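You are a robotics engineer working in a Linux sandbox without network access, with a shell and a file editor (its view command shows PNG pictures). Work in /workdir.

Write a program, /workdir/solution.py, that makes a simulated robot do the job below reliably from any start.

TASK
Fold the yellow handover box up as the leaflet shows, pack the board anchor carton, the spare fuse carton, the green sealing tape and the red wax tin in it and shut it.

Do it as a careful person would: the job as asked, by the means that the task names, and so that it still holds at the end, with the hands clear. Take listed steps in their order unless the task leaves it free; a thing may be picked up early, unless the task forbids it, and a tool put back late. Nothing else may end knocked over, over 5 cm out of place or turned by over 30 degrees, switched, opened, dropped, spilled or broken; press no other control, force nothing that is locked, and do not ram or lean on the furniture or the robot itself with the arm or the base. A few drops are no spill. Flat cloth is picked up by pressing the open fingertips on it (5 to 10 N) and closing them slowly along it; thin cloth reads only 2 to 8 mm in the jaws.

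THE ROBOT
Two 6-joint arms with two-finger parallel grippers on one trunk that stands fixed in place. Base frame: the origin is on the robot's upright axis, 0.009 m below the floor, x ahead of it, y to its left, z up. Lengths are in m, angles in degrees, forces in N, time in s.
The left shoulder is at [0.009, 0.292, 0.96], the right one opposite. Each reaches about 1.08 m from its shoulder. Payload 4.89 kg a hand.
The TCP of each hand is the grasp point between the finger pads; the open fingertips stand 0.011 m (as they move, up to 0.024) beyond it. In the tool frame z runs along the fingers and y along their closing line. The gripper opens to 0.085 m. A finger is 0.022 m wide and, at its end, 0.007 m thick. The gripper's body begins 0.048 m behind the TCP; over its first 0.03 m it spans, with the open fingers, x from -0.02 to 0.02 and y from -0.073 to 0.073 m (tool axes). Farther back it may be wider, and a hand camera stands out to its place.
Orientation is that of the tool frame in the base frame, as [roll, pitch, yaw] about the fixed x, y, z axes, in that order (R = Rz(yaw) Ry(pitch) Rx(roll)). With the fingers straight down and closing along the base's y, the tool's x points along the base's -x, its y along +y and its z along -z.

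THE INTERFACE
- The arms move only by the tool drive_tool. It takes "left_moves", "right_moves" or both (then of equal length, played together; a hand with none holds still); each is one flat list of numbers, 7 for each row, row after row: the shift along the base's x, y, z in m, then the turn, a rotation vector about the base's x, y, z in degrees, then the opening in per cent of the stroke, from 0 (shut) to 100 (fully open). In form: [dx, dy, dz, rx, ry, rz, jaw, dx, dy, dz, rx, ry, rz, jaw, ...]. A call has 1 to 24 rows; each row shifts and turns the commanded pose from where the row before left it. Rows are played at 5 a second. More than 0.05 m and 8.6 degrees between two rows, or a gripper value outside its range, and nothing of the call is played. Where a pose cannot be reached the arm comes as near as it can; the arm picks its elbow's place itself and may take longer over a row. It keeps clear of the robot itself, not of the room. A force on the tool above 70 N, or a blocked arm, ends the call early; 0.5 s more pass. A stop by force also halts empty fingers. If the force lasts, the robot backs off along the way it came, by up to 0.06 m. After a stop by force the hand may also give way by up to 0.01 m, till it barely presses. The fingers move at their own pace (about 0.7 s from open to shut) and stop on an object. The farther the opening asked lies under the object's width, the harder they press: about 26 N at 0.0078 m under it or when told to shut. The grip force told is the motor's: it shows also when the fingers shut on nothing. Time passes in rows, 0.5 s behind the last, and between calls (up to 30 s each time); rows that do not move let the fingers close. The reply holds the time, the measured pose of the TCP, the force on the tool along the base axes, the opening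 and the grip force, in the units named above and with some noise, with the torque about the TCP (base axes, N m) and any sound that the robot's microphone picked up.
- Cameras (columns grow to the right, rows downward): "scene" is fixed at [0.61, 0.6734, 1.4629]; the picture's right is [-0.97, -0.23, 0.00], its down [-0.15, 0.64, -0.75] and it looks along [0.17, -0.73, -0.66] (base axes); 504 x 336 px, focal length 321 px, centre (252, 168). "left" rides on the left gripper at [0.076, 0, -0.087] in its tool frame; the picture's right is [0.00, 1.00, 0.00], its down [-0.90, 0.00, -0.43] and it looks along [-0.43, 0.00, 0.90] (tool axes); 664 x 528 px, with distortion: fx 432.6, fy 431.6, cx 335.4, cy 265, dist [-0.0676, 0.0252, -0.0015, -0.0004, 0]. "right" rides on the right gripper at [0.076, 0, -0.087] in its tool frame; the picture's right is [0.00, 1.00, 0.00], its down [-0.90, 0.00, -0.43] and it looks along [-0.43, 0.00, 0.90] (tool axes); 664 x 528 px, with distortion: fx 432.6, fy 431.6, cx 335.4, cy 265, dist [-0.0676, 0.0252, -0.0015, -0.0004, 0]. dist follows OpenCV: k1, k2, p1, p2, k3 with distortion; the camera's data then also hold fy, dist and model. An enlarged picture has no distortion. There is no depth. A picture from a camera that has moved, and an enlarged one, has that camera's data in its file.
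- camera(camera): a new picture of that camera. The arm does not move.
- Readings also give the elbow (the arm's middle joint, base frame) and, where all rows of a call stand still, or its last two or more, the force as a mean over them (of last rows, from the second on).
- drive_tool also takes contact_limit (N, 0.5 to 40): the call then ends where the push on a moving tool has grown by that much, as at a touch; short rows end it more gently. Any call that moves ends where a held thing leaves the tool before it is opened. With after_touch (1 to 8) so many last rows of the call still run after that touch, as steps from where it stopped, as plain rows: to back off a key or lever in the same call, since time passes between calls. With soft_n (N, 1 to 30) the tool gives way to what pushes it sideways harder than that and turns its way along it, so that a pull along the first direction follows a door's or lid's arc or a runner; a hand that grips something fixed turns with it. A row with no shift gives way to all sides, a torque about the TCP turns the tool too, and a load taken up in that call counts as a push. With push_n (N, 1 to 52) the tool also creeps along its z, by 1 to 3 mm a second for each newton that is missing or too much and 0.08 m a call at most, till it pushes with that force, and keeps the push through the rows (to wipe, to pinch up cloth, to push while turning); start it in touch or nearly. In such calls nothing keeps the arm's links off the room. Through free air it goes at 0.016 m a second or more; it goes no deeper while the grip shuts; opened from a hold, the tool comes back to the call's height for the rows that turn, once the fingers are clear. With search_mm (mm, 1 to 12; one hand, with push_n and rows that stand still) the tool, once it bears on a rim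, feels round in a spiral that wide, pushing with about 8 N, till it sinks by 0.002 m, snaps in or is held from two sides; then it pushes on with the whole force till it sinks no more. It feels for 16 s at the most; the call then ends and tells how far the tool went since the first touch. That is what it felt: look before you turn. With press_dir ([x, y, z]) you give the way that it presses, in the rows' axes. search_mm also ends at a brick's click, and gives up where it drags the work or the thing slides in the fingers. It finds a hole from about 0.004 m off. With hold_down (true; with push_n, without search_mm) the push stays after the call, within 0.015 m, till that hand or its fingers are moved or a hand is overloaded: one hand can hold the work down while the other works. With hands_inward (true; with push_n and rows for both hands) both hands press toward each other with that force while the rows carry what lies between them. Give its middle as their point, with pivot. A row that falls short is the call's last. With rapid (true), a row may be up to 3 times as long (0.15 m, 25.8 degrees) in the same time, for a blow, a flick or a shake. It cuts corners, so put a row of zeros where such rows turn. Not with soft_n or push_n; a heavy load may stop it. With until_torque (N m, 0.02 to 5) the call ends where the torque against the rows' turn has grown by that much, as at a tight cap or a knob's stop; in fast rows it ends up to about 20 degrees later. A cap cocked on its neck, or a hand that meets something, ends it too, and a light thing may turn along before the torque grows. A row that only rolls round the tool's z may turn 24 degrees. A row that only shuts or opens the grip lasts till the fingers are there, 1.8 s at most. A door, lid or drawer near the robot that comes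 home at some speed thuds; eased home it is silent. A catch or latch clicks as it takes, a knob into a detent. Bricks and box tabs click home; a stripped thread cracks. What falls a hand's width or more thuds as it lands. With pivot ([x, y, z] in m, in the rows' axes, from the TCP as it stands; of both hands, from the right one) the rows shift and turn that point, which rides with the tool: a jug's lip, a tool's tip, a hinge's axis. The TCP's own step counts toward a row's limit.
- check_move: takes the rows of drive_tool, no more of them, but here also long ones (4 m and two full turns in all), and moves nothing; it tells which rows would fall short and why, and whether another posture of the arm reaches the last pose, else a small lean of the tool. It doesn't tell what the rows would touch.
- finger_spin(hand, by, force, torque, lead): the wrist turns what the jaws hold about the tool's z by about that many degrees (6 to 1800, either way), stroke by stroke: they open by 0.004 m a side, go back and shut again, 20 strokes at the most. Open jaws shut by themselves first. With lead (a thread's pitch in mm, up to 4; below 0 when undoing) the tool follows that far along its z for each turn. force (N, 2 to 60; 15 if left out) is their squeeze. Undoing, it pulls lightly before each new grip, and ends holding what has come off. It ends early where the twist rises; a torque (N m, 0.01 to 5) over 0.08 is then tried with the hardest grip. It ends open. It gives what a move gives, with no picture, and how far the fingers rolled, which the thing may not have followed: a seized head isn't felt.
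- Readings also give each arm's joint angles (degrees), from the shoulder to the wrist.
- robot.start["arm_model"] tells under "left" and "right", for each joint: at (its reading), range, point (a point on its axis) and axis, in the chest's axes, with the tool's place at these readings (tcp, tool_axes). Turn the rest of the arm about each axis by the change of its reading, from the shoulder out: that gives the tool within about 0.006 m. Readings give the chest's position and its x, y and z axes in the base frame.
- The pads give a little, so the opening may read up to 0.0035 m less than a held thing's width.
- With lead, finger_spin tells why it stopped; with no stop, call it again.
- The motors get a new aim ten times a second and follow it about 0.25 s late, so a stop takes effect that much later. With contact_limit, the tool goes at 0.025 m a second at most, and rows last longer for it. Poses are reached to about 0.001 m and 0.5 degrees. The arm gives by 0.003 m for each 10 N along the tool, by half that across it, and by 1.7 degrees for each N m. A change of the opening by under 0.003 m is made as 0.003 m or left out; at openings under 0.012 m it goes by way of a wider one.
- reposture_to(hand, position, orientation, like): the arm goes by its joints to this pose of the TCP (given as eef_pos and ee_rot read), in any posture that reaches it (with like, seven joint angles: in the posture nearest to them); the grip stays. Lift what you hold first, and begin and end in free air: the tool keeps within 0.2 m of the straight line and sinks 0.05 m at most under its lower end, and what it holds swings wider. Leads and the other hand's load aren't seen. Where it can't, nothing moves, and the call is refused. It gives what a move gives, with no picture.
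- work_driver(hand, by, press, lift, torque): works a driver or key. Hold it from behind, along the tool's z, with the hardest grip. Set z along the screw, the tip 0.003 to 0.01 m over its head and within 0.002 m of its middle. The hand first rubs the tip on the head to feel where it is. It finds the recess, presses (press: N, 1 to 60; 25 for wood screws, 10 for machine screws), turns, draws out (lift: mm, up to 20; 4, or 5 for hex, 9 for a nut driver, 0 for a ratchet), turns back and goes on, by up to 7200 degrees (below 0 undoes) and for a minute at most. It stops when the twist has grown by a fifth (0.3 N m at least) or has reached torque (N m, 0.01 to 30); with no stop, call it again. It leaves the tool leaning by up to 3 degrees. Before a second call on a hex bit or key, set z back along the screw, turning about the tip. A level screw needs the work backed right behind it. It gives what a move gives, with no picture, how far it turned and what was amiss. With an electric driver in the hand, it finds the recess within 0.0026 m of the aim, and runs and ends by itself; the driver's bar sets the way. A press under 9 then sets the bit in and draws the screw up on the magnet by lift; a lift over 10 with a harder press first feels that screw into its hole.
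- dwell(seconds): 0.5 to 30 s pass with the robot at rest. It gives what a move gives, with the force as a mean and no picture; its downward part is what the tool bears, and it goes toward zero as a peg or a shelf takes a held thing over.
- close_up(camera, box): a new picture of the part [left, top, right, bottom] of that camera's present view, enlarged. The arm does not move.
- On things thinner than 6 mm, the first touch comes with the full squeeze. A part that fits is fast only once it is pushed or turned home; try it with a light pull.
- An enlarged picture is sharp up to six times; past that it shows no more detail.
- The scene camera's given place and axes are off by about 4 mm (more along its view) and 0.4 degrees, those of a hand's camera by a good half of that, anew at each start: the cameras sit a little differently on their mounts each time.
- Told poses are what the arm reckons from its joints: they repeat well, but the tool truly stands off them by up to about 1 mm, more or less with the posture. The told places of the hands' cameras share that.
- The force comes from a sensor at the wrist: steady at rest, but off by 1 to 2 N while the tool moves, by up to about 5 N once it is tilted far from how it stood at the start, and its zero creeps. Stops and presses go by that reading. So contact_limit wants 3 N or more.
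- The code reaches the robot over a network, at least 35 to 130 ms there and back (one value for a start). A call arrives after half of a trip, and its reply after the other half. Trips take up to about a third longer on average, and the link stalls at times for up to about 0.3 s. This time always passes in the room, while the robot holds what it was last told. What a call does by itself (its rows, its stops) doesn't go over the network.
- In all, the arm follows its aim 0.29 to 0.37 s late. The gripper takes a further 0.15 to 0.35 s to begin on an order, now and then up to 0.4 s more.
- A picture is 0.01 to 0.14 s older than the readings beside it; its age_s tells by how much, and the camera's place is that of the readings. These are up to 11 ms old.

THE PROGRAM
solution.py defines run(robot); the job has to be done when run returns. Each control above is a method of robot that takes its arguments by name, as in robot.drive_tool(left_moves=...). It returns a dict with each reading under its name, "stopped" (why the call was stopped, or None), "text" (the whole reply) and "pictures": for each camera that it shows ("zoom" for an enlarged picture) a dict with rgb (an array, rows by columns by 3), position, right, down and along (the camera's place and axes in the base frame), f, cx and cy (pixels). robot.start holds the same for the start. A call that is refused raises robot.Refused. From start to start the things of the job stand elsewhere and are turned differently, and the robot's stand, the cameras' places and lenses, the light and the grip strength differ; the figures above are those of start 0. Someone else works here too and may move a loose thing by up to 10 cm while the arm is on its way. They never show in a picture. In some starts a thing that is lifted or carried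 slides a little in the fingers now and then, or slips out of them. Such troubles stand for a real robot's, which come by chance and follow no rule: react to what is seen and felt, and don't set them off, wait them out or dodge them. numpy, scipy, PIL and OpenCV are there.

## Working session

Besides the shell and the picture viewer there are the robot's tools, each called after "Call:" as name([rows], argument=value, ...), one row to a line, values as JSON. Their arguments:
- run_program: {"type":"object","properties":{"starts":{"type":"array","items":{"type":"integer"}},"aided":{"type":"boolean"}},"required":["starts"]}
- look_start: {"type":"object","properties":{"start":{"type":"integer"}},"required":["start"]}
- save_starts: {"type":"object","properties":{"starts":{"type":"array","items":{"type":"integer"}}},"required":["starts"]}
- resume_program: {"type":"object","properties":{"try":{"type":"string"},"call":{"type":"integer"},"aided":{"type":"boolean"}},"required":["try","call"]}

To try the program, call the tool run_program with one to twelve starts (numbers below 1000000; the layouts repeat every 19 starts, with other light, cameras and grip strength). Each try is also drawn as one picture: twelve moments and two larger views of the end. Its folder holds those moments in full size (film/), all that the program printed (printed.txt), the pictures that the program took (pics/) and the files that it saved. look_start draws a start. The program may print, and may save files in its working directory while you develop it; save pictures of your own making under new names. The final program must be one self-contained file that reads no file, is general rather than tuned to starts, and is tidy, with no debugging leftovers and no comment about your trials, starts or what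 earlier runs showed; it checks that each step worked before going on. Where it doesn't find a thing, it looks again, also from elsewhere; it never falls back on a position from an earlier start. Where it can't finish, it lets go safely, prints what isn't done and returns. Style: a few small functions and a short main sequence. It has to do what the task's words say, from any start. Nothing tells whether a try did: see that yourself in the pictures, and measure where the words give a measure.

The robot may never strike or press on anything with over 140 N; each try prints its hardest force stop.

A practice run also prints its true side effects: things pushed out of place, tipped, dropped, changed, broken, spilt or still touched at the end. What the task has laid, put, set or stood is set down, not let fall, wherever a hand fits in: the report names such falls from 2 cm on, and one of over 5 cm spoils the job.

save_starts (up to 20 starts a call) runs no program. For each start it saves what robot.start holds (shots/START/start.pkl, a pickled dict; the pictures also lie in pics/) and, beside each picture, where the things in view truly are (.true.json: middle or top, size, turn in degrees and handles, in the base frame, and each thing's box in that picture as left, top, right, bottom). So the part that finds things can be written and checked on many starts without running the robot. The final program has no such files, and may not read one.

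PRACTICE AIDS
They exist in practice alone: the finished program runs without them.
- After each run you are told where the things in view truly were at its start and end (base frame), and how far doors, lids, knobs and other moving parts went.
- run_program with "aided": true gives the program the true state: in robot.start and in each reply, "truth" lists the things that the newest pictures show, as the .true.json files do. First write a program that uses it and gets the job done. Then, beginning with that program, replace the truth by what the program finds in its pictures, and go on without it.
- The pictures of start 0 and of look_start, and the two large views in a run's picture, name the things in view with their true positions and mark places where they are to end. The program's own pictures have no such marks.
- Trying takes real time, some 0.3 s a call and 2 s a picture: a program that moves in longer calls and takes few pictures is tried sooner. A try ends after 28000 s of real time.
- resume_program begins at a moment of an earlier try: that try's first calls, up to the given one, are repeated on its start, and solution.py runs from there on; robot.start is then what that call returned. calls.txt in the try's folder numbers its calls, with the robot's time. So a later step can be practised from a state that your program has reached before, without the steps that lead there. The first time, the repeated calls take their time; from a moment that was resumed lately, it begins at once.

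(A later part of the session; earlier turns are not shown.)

```bash
cd /workdir && ls dev old old/dev1 && wc -l dev/*.py && cat mk.py
```

```text
dev:
core.py
dbg.py
e1.py
e2.py
e3.py
e4.py
e5.py
e6.py
e7.py
e8.py
fold.py
front.py
hold.py
items.py
lib.py
lid.py
plan.py
see.py
vis.py
x1.py
x2.py
x3.py
x4.py
x5.py
x6.py
x7.py
x8.py
x9.py
y1.py
y2.py

old:
dev1

old/dev1:
core.py
dbg.py
e1.py
e2.py
e3.py
e4.py
e5.py
e6.py
e7.py
e8.py
fold.py
front.py
lib.py
lid.py
vis.py
x1.py
x2.py
x3.py
x4.py
x5.py
x6.py
x7.py
x8.py
x9.py
  169 dev/core.py
   98 dev/dbg.py
   20 dev/e1.py
   15 dev/e2.py
   21 dev/e3.py
   29 dev/e4.py
   40 dev/e5.py
   28 dev/e6.py
   28 dev/e7.py
   39 dev/e8.py
  137 dev/fold.py
   90 dev/front.py
   68 dev/hold.py
   63 dev/items.py
   78 dev/lib.py
   65 dev/lid.py
   97 dev/plan.py
  170 dev/see.py
   15 dev/vis.py
   17 dev/x1.py
   21 dev/x2.py
   14 dev/x3.py
   37 dev/x4.py
   12 dev/x5.py
   13 dev/x6.py
    9 dev/x7.py
   20 dev/x8.py
   35 dev/x9.py
   13 dev/y1.py
    1 dev/y2.py
 1462 total
#!/usr/bin/env python3
"""mk.py [NNN[,NNN..]:checkpoint] files... -> solution.py"""
import sys,glob,pickle,py_compile
a=sys.argv[1:]; R=[]
if ':' in a[0]:
    rs,c=a.pop(0).split(':')
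    for r in rs.split(','):
        d=glob.glob('/workdir/runs/'+(r.replace('/','_start') if '/' in r else r+'_*'))[0]; b=open(d+'/cp_%s.pkl'%c,'rb').read(); R.append(b); print('resume',d.split('/')[-1],pickle.loads(b)['n'])
open('/workdir/solution.py','w').write(''.join(open('/workdir/dev/%s.py'%f).read()+'\n' for f in a)+('RESUME=%r\n'%R if 'dbg' in a else ''))
py_compile.compile('/workdir/solution.py',doraise=True)
```

```bash
cd /workdir && cat dev/core.py dev/see.py
```

```text
"""Folds the handover box as its leaflet shows, packs the four spares and shuts the lid.

Lengths are in millimetres and angles in degrees. The work frame rides on the box: it starts on the
table under the middle of the box's floor, with x away from the robot, y toward the lid and z up.
"""
import re
from typing import NamedTuple

import cv2
import numpy as np
from scipy.ndimage import map_coordinates
from scipy.optimize import least_squares
from scipy.spatial.transform import Rotation

X, Y, Z = np.eye(3)
HANDS = ("left", "right")
OTHER = {"left": "right", "right": "left"}
SHOULDER = {"left": np.array([60.0, 420, 960]), "right": np.array([60.0, -420, 960])}
FIRST_GUESS = {"x": 750.0, "y": 0.0, "z": 745.0, "yaw": 0.0}

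CARD = 2.8
HALF_X, HALF_Y, EAR_Y, WING_X = 91.5, 96.5, 93.2, 87.0
WALL, WALL_TOP, LID, FLAP = 53.2, 6.7, 183.0, 43.3
FRONT_X = -18.0
FRONT_HINGE = np.array([FRONT_X, -HALF_Y, CARD / 2])
BACK_HINGE = np.array([0, HALF_Y, CARD / 2])
SIDES = {1: "far", -1: "near"}
ENDS = {1: "back", -1: "front"}


class Failed(Exception):
    pass


# ---------------------------------------------------------------- moving

def unit(v):
    return np.asarray(v, float) / np.linalg.norm(v)


def sin(deg):
    return np.sin(np.radians(deg))


def cos(deg):
    return np.cos(np.radians(deg))


def turn(axis, deg):
    return Rotation.from_rotvec(unit(axis) * deg, degrees=True).as_matrix()


def pointing(camera_side, lean_to=X, lean=0.0):
    """Tool axes: fingers down, the camera on the given side, then the wrist leaning toward lean_to."""
    x = unit(camera_side)
    return turn(np.cross(Z, lean_to), lean) @ np.column_stack([x, np.cross(-Z, x), -Z])


def finger_length(gap):
    return np.interp(gap, [0, 8, 21, 32, 43, 54, 64, 75, 85], [24.3, 24.6, 24.3, 23.6, 22.4, 20.6, 18.3, 15.1, 11.3])


def pose(point, axes, gap=0.0, finger=None):
    """Way point that puts the fingertips' middle, or the pad edge of the finger on that side, at point."""
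    tcp = np.asarray(point, float) - finger_length(gap) * axes[:, 2]
    if finger is not None:
        tcp = tcp - np.sign(axes[:, 1] @ finger) * axes[:, 1] * gap / 2
    return tcp, axes, gap


def frame(figures):
    return np.array([figures["x"], figures["y"], figures["z"]]), turn(Z, figures["yaw"])


class Rig:
    """The two hands, driven in the work frame, and what is known of the box, the table and the cameras' mounts."""

    def __init__(self, robot):
        self.robot = robot
        self.known = dict(FIRST_GUESS)
        self.table_edge, self.leaflet, self.items = None, None, {}
        self.reading = robot.dwell(seconds=0.5)
        self.aim = {hand: self.measured(hand) for hand in HANDS}
        self.heard = ""

    def local(self, point):
        origin, axes = frame(self.known)
        return (point - origin) @ axes

    def world(self, point):
        origin, axes = frame(self.known)
        return origin + point @ axes.T

    def measured(self, hand):
        axes = Rotation.from_euler("xyz", self.reading[hand + "_ee_rot"], degrees=True).as_matrix()
        return np.array(self.reading[hand + "_eef_pos"]) * 1000, axes, min(85, self.gap(hand))

    def gap(self, hand):
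        return self.reading[hand + "_opening"] * 1000

    def force(self, hand):
        return self.reading[hand + "_contact_force"] @ frame(self.known)[1]

    def standing(self, hand, by=(0, 0, 0)):
        """The way point where the hand really is, shifted."""
        tcp, axes, gap = self.measured(hand)
        return self.local(tcp) + by, frame(self.known)[1].T @ axes, gap

    def shifted(self, hand, by=(0, 0, 0), gap=None):
        """The way point that the hand was last sent to, shifted."""
        tcp, axes, old_gap = self.aim[hand]
        return self.local(tcp) + by, frame(self.known)[1].T @ axes, old_gap if gap is None else gap

    def tip(self, hand, finger=None):
        tcp, axes, gap = self.standing(hand)
        return tcp - pose((0, 0, 0), axes, gap, finger)[0]

    def wait(self, seconds):
        self.reading = self.robot.dwell(seconds=seconds)
        self.heard += " ".join(re.findall(r"heard: (.*)", self.reading["text"]))

    def rows(self, hand, path, step):
        rows, aims = [], []
        p0, r0, g0 = self.aim[hand]
        for tcp, axes, gap in path:
            p1, r1 = self.world(tcp), frame(self.known)[1] @ axes
            spin = Rotation.from_matrix(r1 @ r0.T).as_rotvec(degrees=True)
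            n = int(max(np.linalg.norm(p1 - p0) / step, np.linalg.norm(spin) / 8)) + 1
            for share in np.arange(1, n + 1) / n:
                g = g0 + (gap - g0) * share
                rows.append([*(p1 - p0) / n / 1000, *spin / n, np.clip(g / 0.85, 0, 100)])
                aims.append((p0 + (p1 - p0) * share, Rotation.from_rotvec(spin * share, degrees=True).as_matrix() @ r0, g))
            p0, r0, g0 = p1, r1, gap
        return rows, aims

    def move(self, hand, *path, step=30, **options):
        """Drives through the way points; False if a touch or a lost load ended the move early."""
        rows, aims = self.rows(hand, path, step)
        for i in range(0, len(rows), 24):
            self.reading = self.robot.drive_tool(**{hand + "_moves": np.ravel(rows[i:i + 24]).tolist()}, **options)
            self.aim[hand] = aims[i:i + 24][-1]
            text, stopped = self.reading["text"], self.reading["stopped"]
            self.heard += " ".join(re.findall(r"heard: (.*)", text))
            short = re.findall(r"short by ([\d.]+) m and ([\d.]+) deg", text)
            for each in HANDS if stopped else [hand] if short else []:
                self.aim[each] = (*self.measured(each)[:2], self.aim[each][2])
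            if any(float(way) > 0.004 or float(angle) > 6 for way, angle in short):
                raise Failed(f"the {hand} hand does not reach")
            if stopped and "contact_limit" not in options and "left the tool" not in text:
                raise Failed(f"the {hand} hand was stopped")
            if stopped:
                return False
        return True

    def travel(self, hand, goal):
        """From free air to the goal, first up and last down, the camera passing on the robot's side."""
        self.wait(0.5)
        self.aim[hand] = (*self.measured(hand)[:2], self.aim[hand][2])
        start = self.shifted(hand)
        height = min(max(start[0][2], goal[0][2]), 125)
        path = [(np.append(tcp[:2], max(tcp[2], height)), axes, gap) for tcp, axes, gap in (start, goal)]
        headings = [np.degrees(np.arctan2(-axes[1, 0], -axes[0, 0])) for _, axes, _ in path]
        if abs(headings[1] - headings[0]) > 120:
            path.insert(1, ((path[0][0] + path[1][0]) / 2, pointing(turn(Z, np.mean(headings)) @ -X), goal[2]))
        self.move(hand, *path, goal)

    def set_gap(self, hand, gap):
        self.move(hand, *[self.shifted(hand, gap=gap)] * 3)

# ---------------------------------------------------------------- seeing

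def prism(outline, height):
    """Points along the lower and the upper rim of a flat solid."""
    corners = np.array(outline, float)
    edges = zip(corners, np.roll(corners, -1, axis=0))
    rim = np.vstack([np.linspace(a, b, int(np.linalg.norm(b - a) / 7) + 1, endpoint=False) for a, b in edges])
    return np.vstack([np.insert(rim, 2, z, axis=1) for z in (0, height)])


def band(start, end, half, end_half=None):
    return [(-half, start), (half, start), (end_half or half, end), (-(end_half or half), end)]


def blank_panels():
    """For each panel of the flat blank: the panel it hangs on, the way to its hinge, and its rims."""
    panels = {"floor": (None, X, band(-96.5, 96.5, 91.5)),
              "front": ("floor", -96.5 * Y, band(-96.5, -149.6, 92.5)),
              "wall top": ("front", -149.6 * Y, band(-149.6, -156.3, 88)),
              "inner wall": ("wall top", -156.3 * Y, band(-156.3, -207, 88, 85)),
              "back": ("floor", 96.5 * Y, band(96.5, 149.7, 92)),
              "lid": ("back", 149.7 * Y, band(149.7, 332.7, 87)),
              "flap": ("lid", 332.7 * Y, band(332.7, 376, 82, 70))}
    side = np.array([(91.5, -93.2), (143.5, -93.2), (143.5, 93.2), (91.5, 93.2)])
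    ear = np.array([(94, 93.2), (141.5, 93.2), (141.5, 134), (131.5, 152.5), (94, 152.5)])
    wing = np.array([(87, 157), (95, 158), (103, 164), (113, 175), (123, 190), (130, 207), (130, 307), (87, 325)])
    for s, where in SIDES.items():
        panels[f"{where} side"] = ("floor", s * HALF_X * X, side * (s, 1))
        panels[f"{where} wing"] = ("lid", s * WING_X * X, wing * (s, 1))
        for e, end in ENDS.items():
            panels[f"{where} {end} ear"] = (f"{where} side", e * EAR_Y * Y, ear * (s, e))
    return {name: (parent, hinge, prism(outline, CARD)) for name, (parent, hinge, outline) in panels.items()}


PANELS = blank_panels()


def box_shape(figures):
    """The rims of all panels in the robot's frame, for the box's place and the angles of its creases."""
    frames, solids = {None: frame(figures)}, []
    for name, (parent, hinge, rims) in PANELS.items():
        origin, axes = frames[parent]
        if figures.get(name):
            bent = axes @ turn((hinge[1], -hinge[0], 0), figures[name])
            origin, axes = origin + (axes - bent) @ (hinge + CARD / 2 * Z), bent
        frames[name] = origin, axes
        solids.append(origin + rims @ axes.T)
    return solids


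def grid(way, cell):
    steps = np.arange(-way, way + cell / 2, cell)
    return np.stack(np.meshgrid(steps, steps, 0), axis=-1)[:, :, 0]


def sample(image, pixels, outside=0.0):
    return map_coordinates(image, [pixels[..., 1], pixels[..., 0]], output=float, order=1, cval=outside)


def cleaned(mask, size=3):
    kernel = np.ones((size, size), np.uint8)
    return cv2.morphologyEx(cv2.morphologyEx(mask.astype(np.uint8), cv2.MORPH_OPEN, kernel), cv2.MORPH_CLOSE, kernel)


class View:
    """One picture, with the way from each pixel to the edge of the thing sought, at first the yellow card."""

    def __init__(self, camera, picture):
        self.camera, self.picture = camera, picture
        self.rgb = cv2.GaussianBlur(np.asarray(picture["rgb"], np.float32), (3, 3), 0.6)
        red, green, blue = self.rgb.transpose(2, 0, 1)
        self.yellow = (np.minimum(red, green) - blue) / (np.maximum(red, green) + 8)
        row, column = np.indices(red.shape) / np.reshape(red.shape, (2, 1, 1))
        self.fingers = np.uint8((camera in HANDS) & (row > 0.57) & (abs(column - 0.5) > 0.18))
        arms = (self.yellow < 0.05) | (self.yellow < 0.35) & (self.rgb.max(axis=2) < 60)
        self.seek(cleaned(self.yellow > 0.35), cleaned(arms, 5))

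    def seek(self, mask, hidden=0):
        self.mask, self.hidden = mask, cv2.dilate(self.fingers | hidden, np.ones((7, 7), np.uint8))
        way = cv2.distanceTransform(1 - mask, cv2.DIST_L2, 5) - cv2.distanceTransform(mask, cv2.DIST_L2, 5)
        self.way_to_edge = cv2.GaussianBlur(way + mask - 0.5, (5, 5), 1.0)

    def eye(self, figures):
        """The camera's place and axes, with the error of its mount taken out."""
        axes = np.column_stack([unit(self.picture[k]) for k in ("right", "down", "along")])
        error = [figures.get((self.camera, i), 0.0) for i in range(6)]
        place = 1000 * np.asarray(self.picture["position"]) + axes @ error[:3]
        return place, axes @ Rotation.from_rotvec(error[3:], degrees=True).as_matrix()

    def pixels(self, figures, points):
        place, axes = self.eye(figures)
        seen = (points - place) @ axes
        u, v = (seen[..., i] / np.maximum(seen[..., 2], 1) for i in (0, 1))
        k1, k2, p1, p2, k3 = self.picture.get("dist", np.zeros(5))
        r = np.minimum(u * u + v * v, 1.5)
        scale = 1 + k1 * r + k2 * r ** 2 + k3 * r ** 3 + 2 * p1 * v + 2 * p2 * u
        column = self.picture["cx"] + self.picture["f"] * (u * scale + p2 * r)
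        row = self.picture["cy"] + self.picture.get("fy", self.picture["f"]) * (v * scale + p1 * r)
        return np.stack([column, row], axis=-1) - 0.5

    def misses(self, figures, solids):
        return sample(self.way_to_edge, self.pixels(figures, np.vstack(solids)))

    def on_outline(self, figures, solids):
        """Which rim points make up the solids' outline, as far as this picture shows it."""
        rims = [self.pixels(figures, solid) for solid in solids]
        covered = np.zeros_like(self.mask)
        for rim in rims:
            cv2.fillConvexPoly(covered, cv2.convexHull(np.clip(rim, -3000, 3000).round().astype(np.int32)), 1)
        inside = cv2.erode(cv2.dilate(covered, np.ones((5, 5), np.uint8)), np.ones((7, 7), np.uint8))
        return sample(inside | self.hidden, np.vstack(rims), outside=1) < 0.7


def take_view(rig, camera):
    rig.wait(0.5)
    return View(camera, rig.robot.camera(camera=camera)["pictures"][camera])


def fit(figures, shape, views, spreads):
    """Adjusts the figures named in spreads to lay the shape's outline on the edges seen; gives the share that fits."""
    def misses(change):
        figures.update(zip(spreads, start + change * spread))
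        solids = shape(figures)
        return np.concatenate([view.misses(figures, solids) for view in views])

    start, spread = np.array([(figures.get(name, 0.0), spreads[name]) for name in spreads]).T
    change = np.zeros(len(spreads))
    for gate in (30, 20, 12, 7, 4, 3):
        outline = np.concatenate([view.on_outline(figures, shape(figures)) for view in views])
        near = outline & (abs(misses(change)) < gate)
        change = least_squares(lambda c: np.append(misses(c)[near] / gate, c / 3), change, loss="soft_l1", f_scale=0.3,
                               max_nfev=12).x
        close = abs(misses(change)) < 2.5
    return (outline & close).sum() / max(outline.sum(), 1)


def search(figures, views, way, angle):
    """Moves the box's place, by up to that way and angle, to where its panels cover the most yellow."""
    shifts = grid(way, 10).reshape(-1, 3)
    found = []
    for yaw in figures["yaw"] + np.arange(-angle, angle + 1, 5):
        solids = box_shape({**figures, "yaw": yaw})
        points = np.vstack([0.9 * solid + 0.1 * solid.mean(axis=0) for solid in solids])[::5] + shifts[:, None]
        cover = sum(sample(np.maximum(view.mask, 0.6 * view.hidden), view.pixels(figures, points), 0.6) for view in views)
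        score = cover.mean(axis=1)
        found.append((score.max(), yaw, *shifts[score.argmax()]))
    _, yaw, dx, dy, _ = max(found)
    figures.update(x=figures["x"] + dx, y=figures["y"] + dy, yaw=yaw)


def patches(view, figures, middle, way, cell):
    """The outlines of what is sought in a view, laid on the level plane through middle; the largest first."""
    flat = np.uint8(sample(view.mask, view.pixels(figures, middle + grid(way, cell))) > 0.5)
    for change, size in ((cv2.MORPH_CLOSE, 5), (cv2.MORPH_OPEN, 5), (cv2.MORPH_CLOSE, 17)):
        flat = cv2.morphologyEx(flat, change, cv2.getStructuringElement(cv2.MORPH_ELLIPSE, (size, size)))
    outlines = cv2.findContours(flat, cv2.RETR_EXTERNAL, cv2.CHAIN_APPROX_SIMPLE)[0]
    outlines = [np.float32(outline[:, 0] * cell - way + middle[:2]) for outline in outlines]
    return sorted(outlines, key=cv2.contourArea, reverse=True)


def spot_blank(figures, view):
    """Finds the flat blank in one picture, knowing nothing of its place."""
    outlines = patches(view, figures, frame(figures)[0], 900, 2.5)
    if not outlines:
        return False
    x, y = cv2.minAreaRect(outlines[0])[0]
    figures.update(x=x, y=y - 85)
    search(figures, [view], 150, 55)
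    return fit(figures, box_shape, [view], {"x": 20, "y": 20, "z": 10, "yaw": 5}) > 0.7
```

```bash
cd /workdir && cat dev/plan.py dev/items.py dev/hold.py
```

```text
# ---------------------------------------------------------------- finding the box and making room

def spare_reach(rig, hand, way_point):
    """How much farther the arm could stretch at this way point."""
    tcp, axes, _ = way_point
    wrist = rig.world(tcp - 242 * axes[:, 2]) - SHOULDER[hand]
    fingers = frame(rig.known)[1] @ axes[:, 2]
    way = np.maximum(np.linalg.norm(wrist[..., :2], axis=-1), 150)
    tilt = np.arctan2(wrist[..., :2] @ fingers[:2] / way, -fingers[2])
    return 812 - np.hypot(np.sqrt(way ** 2 - 134 ** 2) - 100 * np.cos(tilt), wrist[..., 2] - 100 * np.sin(tilt))


def toward_shoulder(rig, hand, point):
    return unit((rig.local(SHOULDER[hand]) - point) * (1, 1, 0))


def hover(rig, hand, tcp, axes):
    """Takes the open hand to a place in the air, or as near to it as the arm reaches."""
    tcp = np.array(tcp, float)
    while spare_reach(rig, hand, (tcp, axes, 85)) < 20:
        tcp += 5 * toward_shoulder(rig, hand, tcp)
    rig.travel(hand, (tcp, axes, 85))


def stand_by(rig, hand, back=0):
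    if hand == "right":
        hover(rig, hand, (-70 - back, -210 - back, 240 + back), pointing(-X, -Y, 15))
    elif rig.known.get("back", 0) > 15:
        hover(rig, hand, (-100 - back, 380 + back, 330), pointing(-X, Y, 20))
    else:
        hover(rig, hand, (-70 - back, 260 + back, 240 + back), pointing(-X, Y, 15))


def fit_box(rig, views):
    """Follows the box and the creases made so far; False if the pictures show something else."""
    spreads = {"x": 10, "y": 10, "yaw": 3, **{name: 4 for name in PANELS if rig.known.get(name)}}
    for way in (0, 140):
        figures = dict(rig.known)
        search(figures, views, way, way / 4)
        if fit(figures, box_shape, views, spreads) > 0.8:
            rig.known = figures
            return True
    return False


def look(rig):
    for back in (0, 70):
        for hand in HANDS:
            stand_by(rig, hand, back)
        if fit_box(rig, [take_view(rig, hand) for hand in HANDS]):
            return
    raise Failed("the box does not look as it should")


def view_blank(rig):
    """Looks at the blank from all round, which gives its place and also how the hands' cameras sit."""
    views = []
    stand_by(rig, "left")
    for hand, stations in (("right", ((-60, -140, -Y), (-60, 0, Y))), ("left", ((0, 60, -Y), (60, 60, -X), (-60, 200, Y)))):
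        for x, y, camera_side in stations:
            hover(rig, hand, (x, y, 260), pointing(camera_side))
            views.append(take_view(rig, hand))
        stand_by(rig, hand)
        views.append(take_view(rig, hand))
    mounts = {(hand, i): 4 if i < 3 else 0.3 for hand in HANDS for i in range(6)}
    if fit(rig.known, box_shape, views, {"x": 15, "y": 15, "z": 15, "yaw": 3, **mounts}) > 0.85:
        return views


def table_border(rig, views, side):
    """Points on the straight line where the bare table ends on that side of the blank, and the way off it."""
    spots = rig.world(grid(600, 4))
    seen = np.array([1 - sample(view.fingers, view.pixels(rig.known, spots), 1) for view in views])
    wood = np.array([sample(np.minimum(view.yellow, 0.2), view.pixels(rig.known, spots)) for view in views])
    wood = np.where(seen.any(axis=0), (wood * seen).sum(axis=0) / (seen.sum(axis=0) + 1e-9), np.nan)
    angle, way, along = np.meshgrid(np.arange(-45, 46), np.arange(100, 420, 4), np.arange(-400, 400, 10), indexing="ij")
    out = side * np.stack([cos(angle), sin(angle), 0 * angle], axis=-1)
    lines = out * way[..., None] + np.cross(Z, out) * along[..., None]
    inner, outer = (sample(wood, (lines + step * out + 600) / 4, np.nan) for step in (-6, 6))
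    contrast = np.nan_to_num(inner - outer)
    best = np.unravel_index(contrast.sum(axis=2).argmax(), contrast.shape[:2])
    marked = np.convolve(contrast[best], np.ones(5), "same")
    return rig.world(lines[best][marked >= 0.4 * marked.max()]), frame(rig.known)[1] @ -out[best][0]


def survey(rig):
    """find the box and the spares"""
    for camera in ("scene", "scene", "left", "right", "scene"):
        views = spot_blank(rig.known, take_view(rig, camera)) and view_blank(rig)
        if views:
            rig.table_edge, rig.leaflet = table_border(rig, views, -1), table_border(rig, views, 1)[0]
            return find_items(rig, ITEMS)
        rig.known = dict(FIRST_GUESS)
        for hand in HANDS:
            stand_by(rig, hand, 70)
    raise Failed("the flat box is not to be seen")

# ---------------------------------------------------------------- finding the spares

class Item(NamedTuple):
    name: str
    length: float
    width: float
    hue: float | None
    colour_height: float
    berth: tuple


ITEMS = (Item("red wax tin", 52, 52, 352, 17, (-42, 41)),
         Item("spare fuse carton", 68, 42, None, 10, (32, 41)),
         Item("board anchor carton", 75, 46, 225, 10, (-30, -31)),
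         Item("green sealing tape", 50, 50, 130, 10, (43, -31)))
BOARD = 12


def colour_mask(view, item):
    hue, saturation, value = cv2.cvtColor(view.rgb, cv2.COLOR_RGB2HSV).transpose(2, 0, 1)
    if item.hue is None:
        mask = (value < 0.6 * np.median(value)) & (value * (saturation - 0.15) < 9)
    else:
        mask = (abs((hue - item.hue + 180) % 360 - 180) < (18 if item.hue > 300 else 35)) & (value * (saturation - 0.2) > 10)
    return np.uint8(mask & (view.fingers == 0))


def spot_item(rig, view, item, level):
    """Notes the foot and the long axis of the item, if the view shows it whole, taking it to stand at that level."""
    view.seek(colour_mask(view, item))
    foot = rig.known["z"] + level
    found = []
    for outline in patches(view, rig.known, np.append(view.eye(rig.known)[0][:2], foot + item.colour_height), 450, 1.5):
        (x, y), sizes, angle = cv2.minAreaRect(outline)
        misfit = abs(max(sizes) - item.length - 3) + abs(min(sizes) - item.width - 3)
        if misfit < 22 and off_table_edge(rig, np.array([x, y, 0])) > 0:
            found.append((misfit, x, y, angle + 90 * (sizes[1] > sizes[0])))
    if found:
        _, x, y, angle = min(found)
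        rig.items[item.name] = np.array([x, y, foot]), turn(Z, angle) @ X
    return bool(found)


def off_table_edge(rig, point):
    edge, inward = rig.table_edge
    return (point - edge[0]) @ inward


def find_items(rig, items):
    """Looks where the items were last seen, then along the table and into the box, till all are found."""
    inward = rig.table_edge[1]
    start = rig.world(0 * Z) - off_table_edge(rig, rig.world(0 * Z)) * inward
    spots = [rig.items[item.name][0] for item in items if item.name in rig.items]
    spots += [start + deep * inward + aside * np.cross(inward, Z) for aside in (420, 250, 600) for deep in (240, 130, 350)]
    for spot in [*spots, rig.world(0 * Z)]:
        side = toward_shoulder(rig, "right", rig.local(spot))
        hover(rig, "right", rig.local(spot) * (1, 1, 0) + 50 * side + 240 * Z, pointing(side, side, 10))
        view = take_view(rig, "right")
        items = [item for item in items if not spot_item(rig, view, item, BOARD)]
        if not items:
            return
    raise Failed(f"the {items[0].name} is not to be seen")

# ---------------------------------------------------------------- holding and sliding the box

def touch_card(rig, hand, point, axes, gap=0):
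    """Sets the fingertips on the flat card at point; gives the force of the free hand, or None if they land elsewhere."""
    spot = np.array([*point, CARD])
    rig.travel(hand, pose(spot + 70 * Z, axes, gap))
    if rig.move(hand, pose(spot + 14 * Z, axes, gap), step=5, contact_limit=6):
        free = rig.force(hand)
        if not rig.move(hand, pose(spot - 8 * Z, axes, gap), step=2, contact_limit=4):
            return free


def bear_down(rig, hand, free, force):
    for share in (0.4, 0.8, 1, 1):
        excess = rig.force(hand) - free - share * force * Z
        rig.move(hand, rig.shifted(hand, excess * (0.3, 0.3, 0.5)), step=4)
    rig.move(hand, *[rig.shifted(hand)] * 3, push_n=force, press_dir=[0, 0, -1], hold_down=True)


def let_go(rig, hand):
    rig.move(hand, (*rig.standing(hand, 2 * Z)[:2], rig.aim[hand][2]), step=8)
    rig.move(hand, rig.shifted(hand, 100 * Z))


def hold_down(rig, hand, point, axes, force=42):
    """Pins the card to the table at point, and has the other hand see that the box lies as thought."""
    for attempt in range(3):
        free = touch_card(rig, hand, point, axes)
        if free is not None:
            bear_down(rig, hand, free, force)
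            if fit_box(rig, [take_view(rig, OTHER[hand])]) and np.linalg.norm(rig.tip(hand)[:2] - point) < 8:
                return
        let_go(rig, hand)
        look(rig)
    raise Failed("the box could not be held down")


def best_shift(rig, tasks, supported, footprint):
    """The shortest slide after which each task is in some hand's reach and the box lies on the table, clear of all else."""
    shifts = grid(260, 5).reshape(-1, 3)
    margins = [np.max([spare_reach(rig, hand, (tcp + shifts, axes, gap)) for hand in hands], axis=0)
               for hands, (tcp, axes, gap) in tasks]
    margins += [off_table_edge(rig, rig.world(shifts + (*point, 0))) for point in supported]
    things = [(point, 20) for point in rig.leaflet] + [(foot, 68) for foot, _ in rig.items.values()]
    for point, radius in things:
        for start, end, half in footprint:
            outside = abs(rig.local(point) - shifts - (start + end) / 2 * Y)[:, :2] - (half, (end - start) / 2)
            margins.append(np.linalg.norm(outside.clip(0), axis=1) + outside.max(axis=1).clip(None, 0) - radius)
    worst = np.min(margins, axis=0)
    if worst[len(shifts) // 2] > min(worst.max() - 4, 10):
        return 0 * Z
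    return shifts[np.argmax(np.minimum(worst, 25) - 0.05 * np.linalg.norm(shifts, axis=1))]


def slide_box(rig, *needs):
    """Draws the box over the table under a fingertip, till it lies as best_shift wants it."""
    for attempt in range(4):
        look(rig)
        shift = best_shift(rig, *needs)
        if np.linalg.norm(shift) < 8:
            return
        if touch_card(rig, "left", (0, 20), pointing(-X, -X, 12)) is not None:
            rig.move("left", rig.shifted("left", -7 * Z), step=3)
            rig.move("left", rig.shifted("left", shift), step=12)
            rig.known["x"], rig.known["y"], _ = rig.world(rig.tip("left") - 20 * Y)
        let_go(rig, "left")
    look(rig)
```

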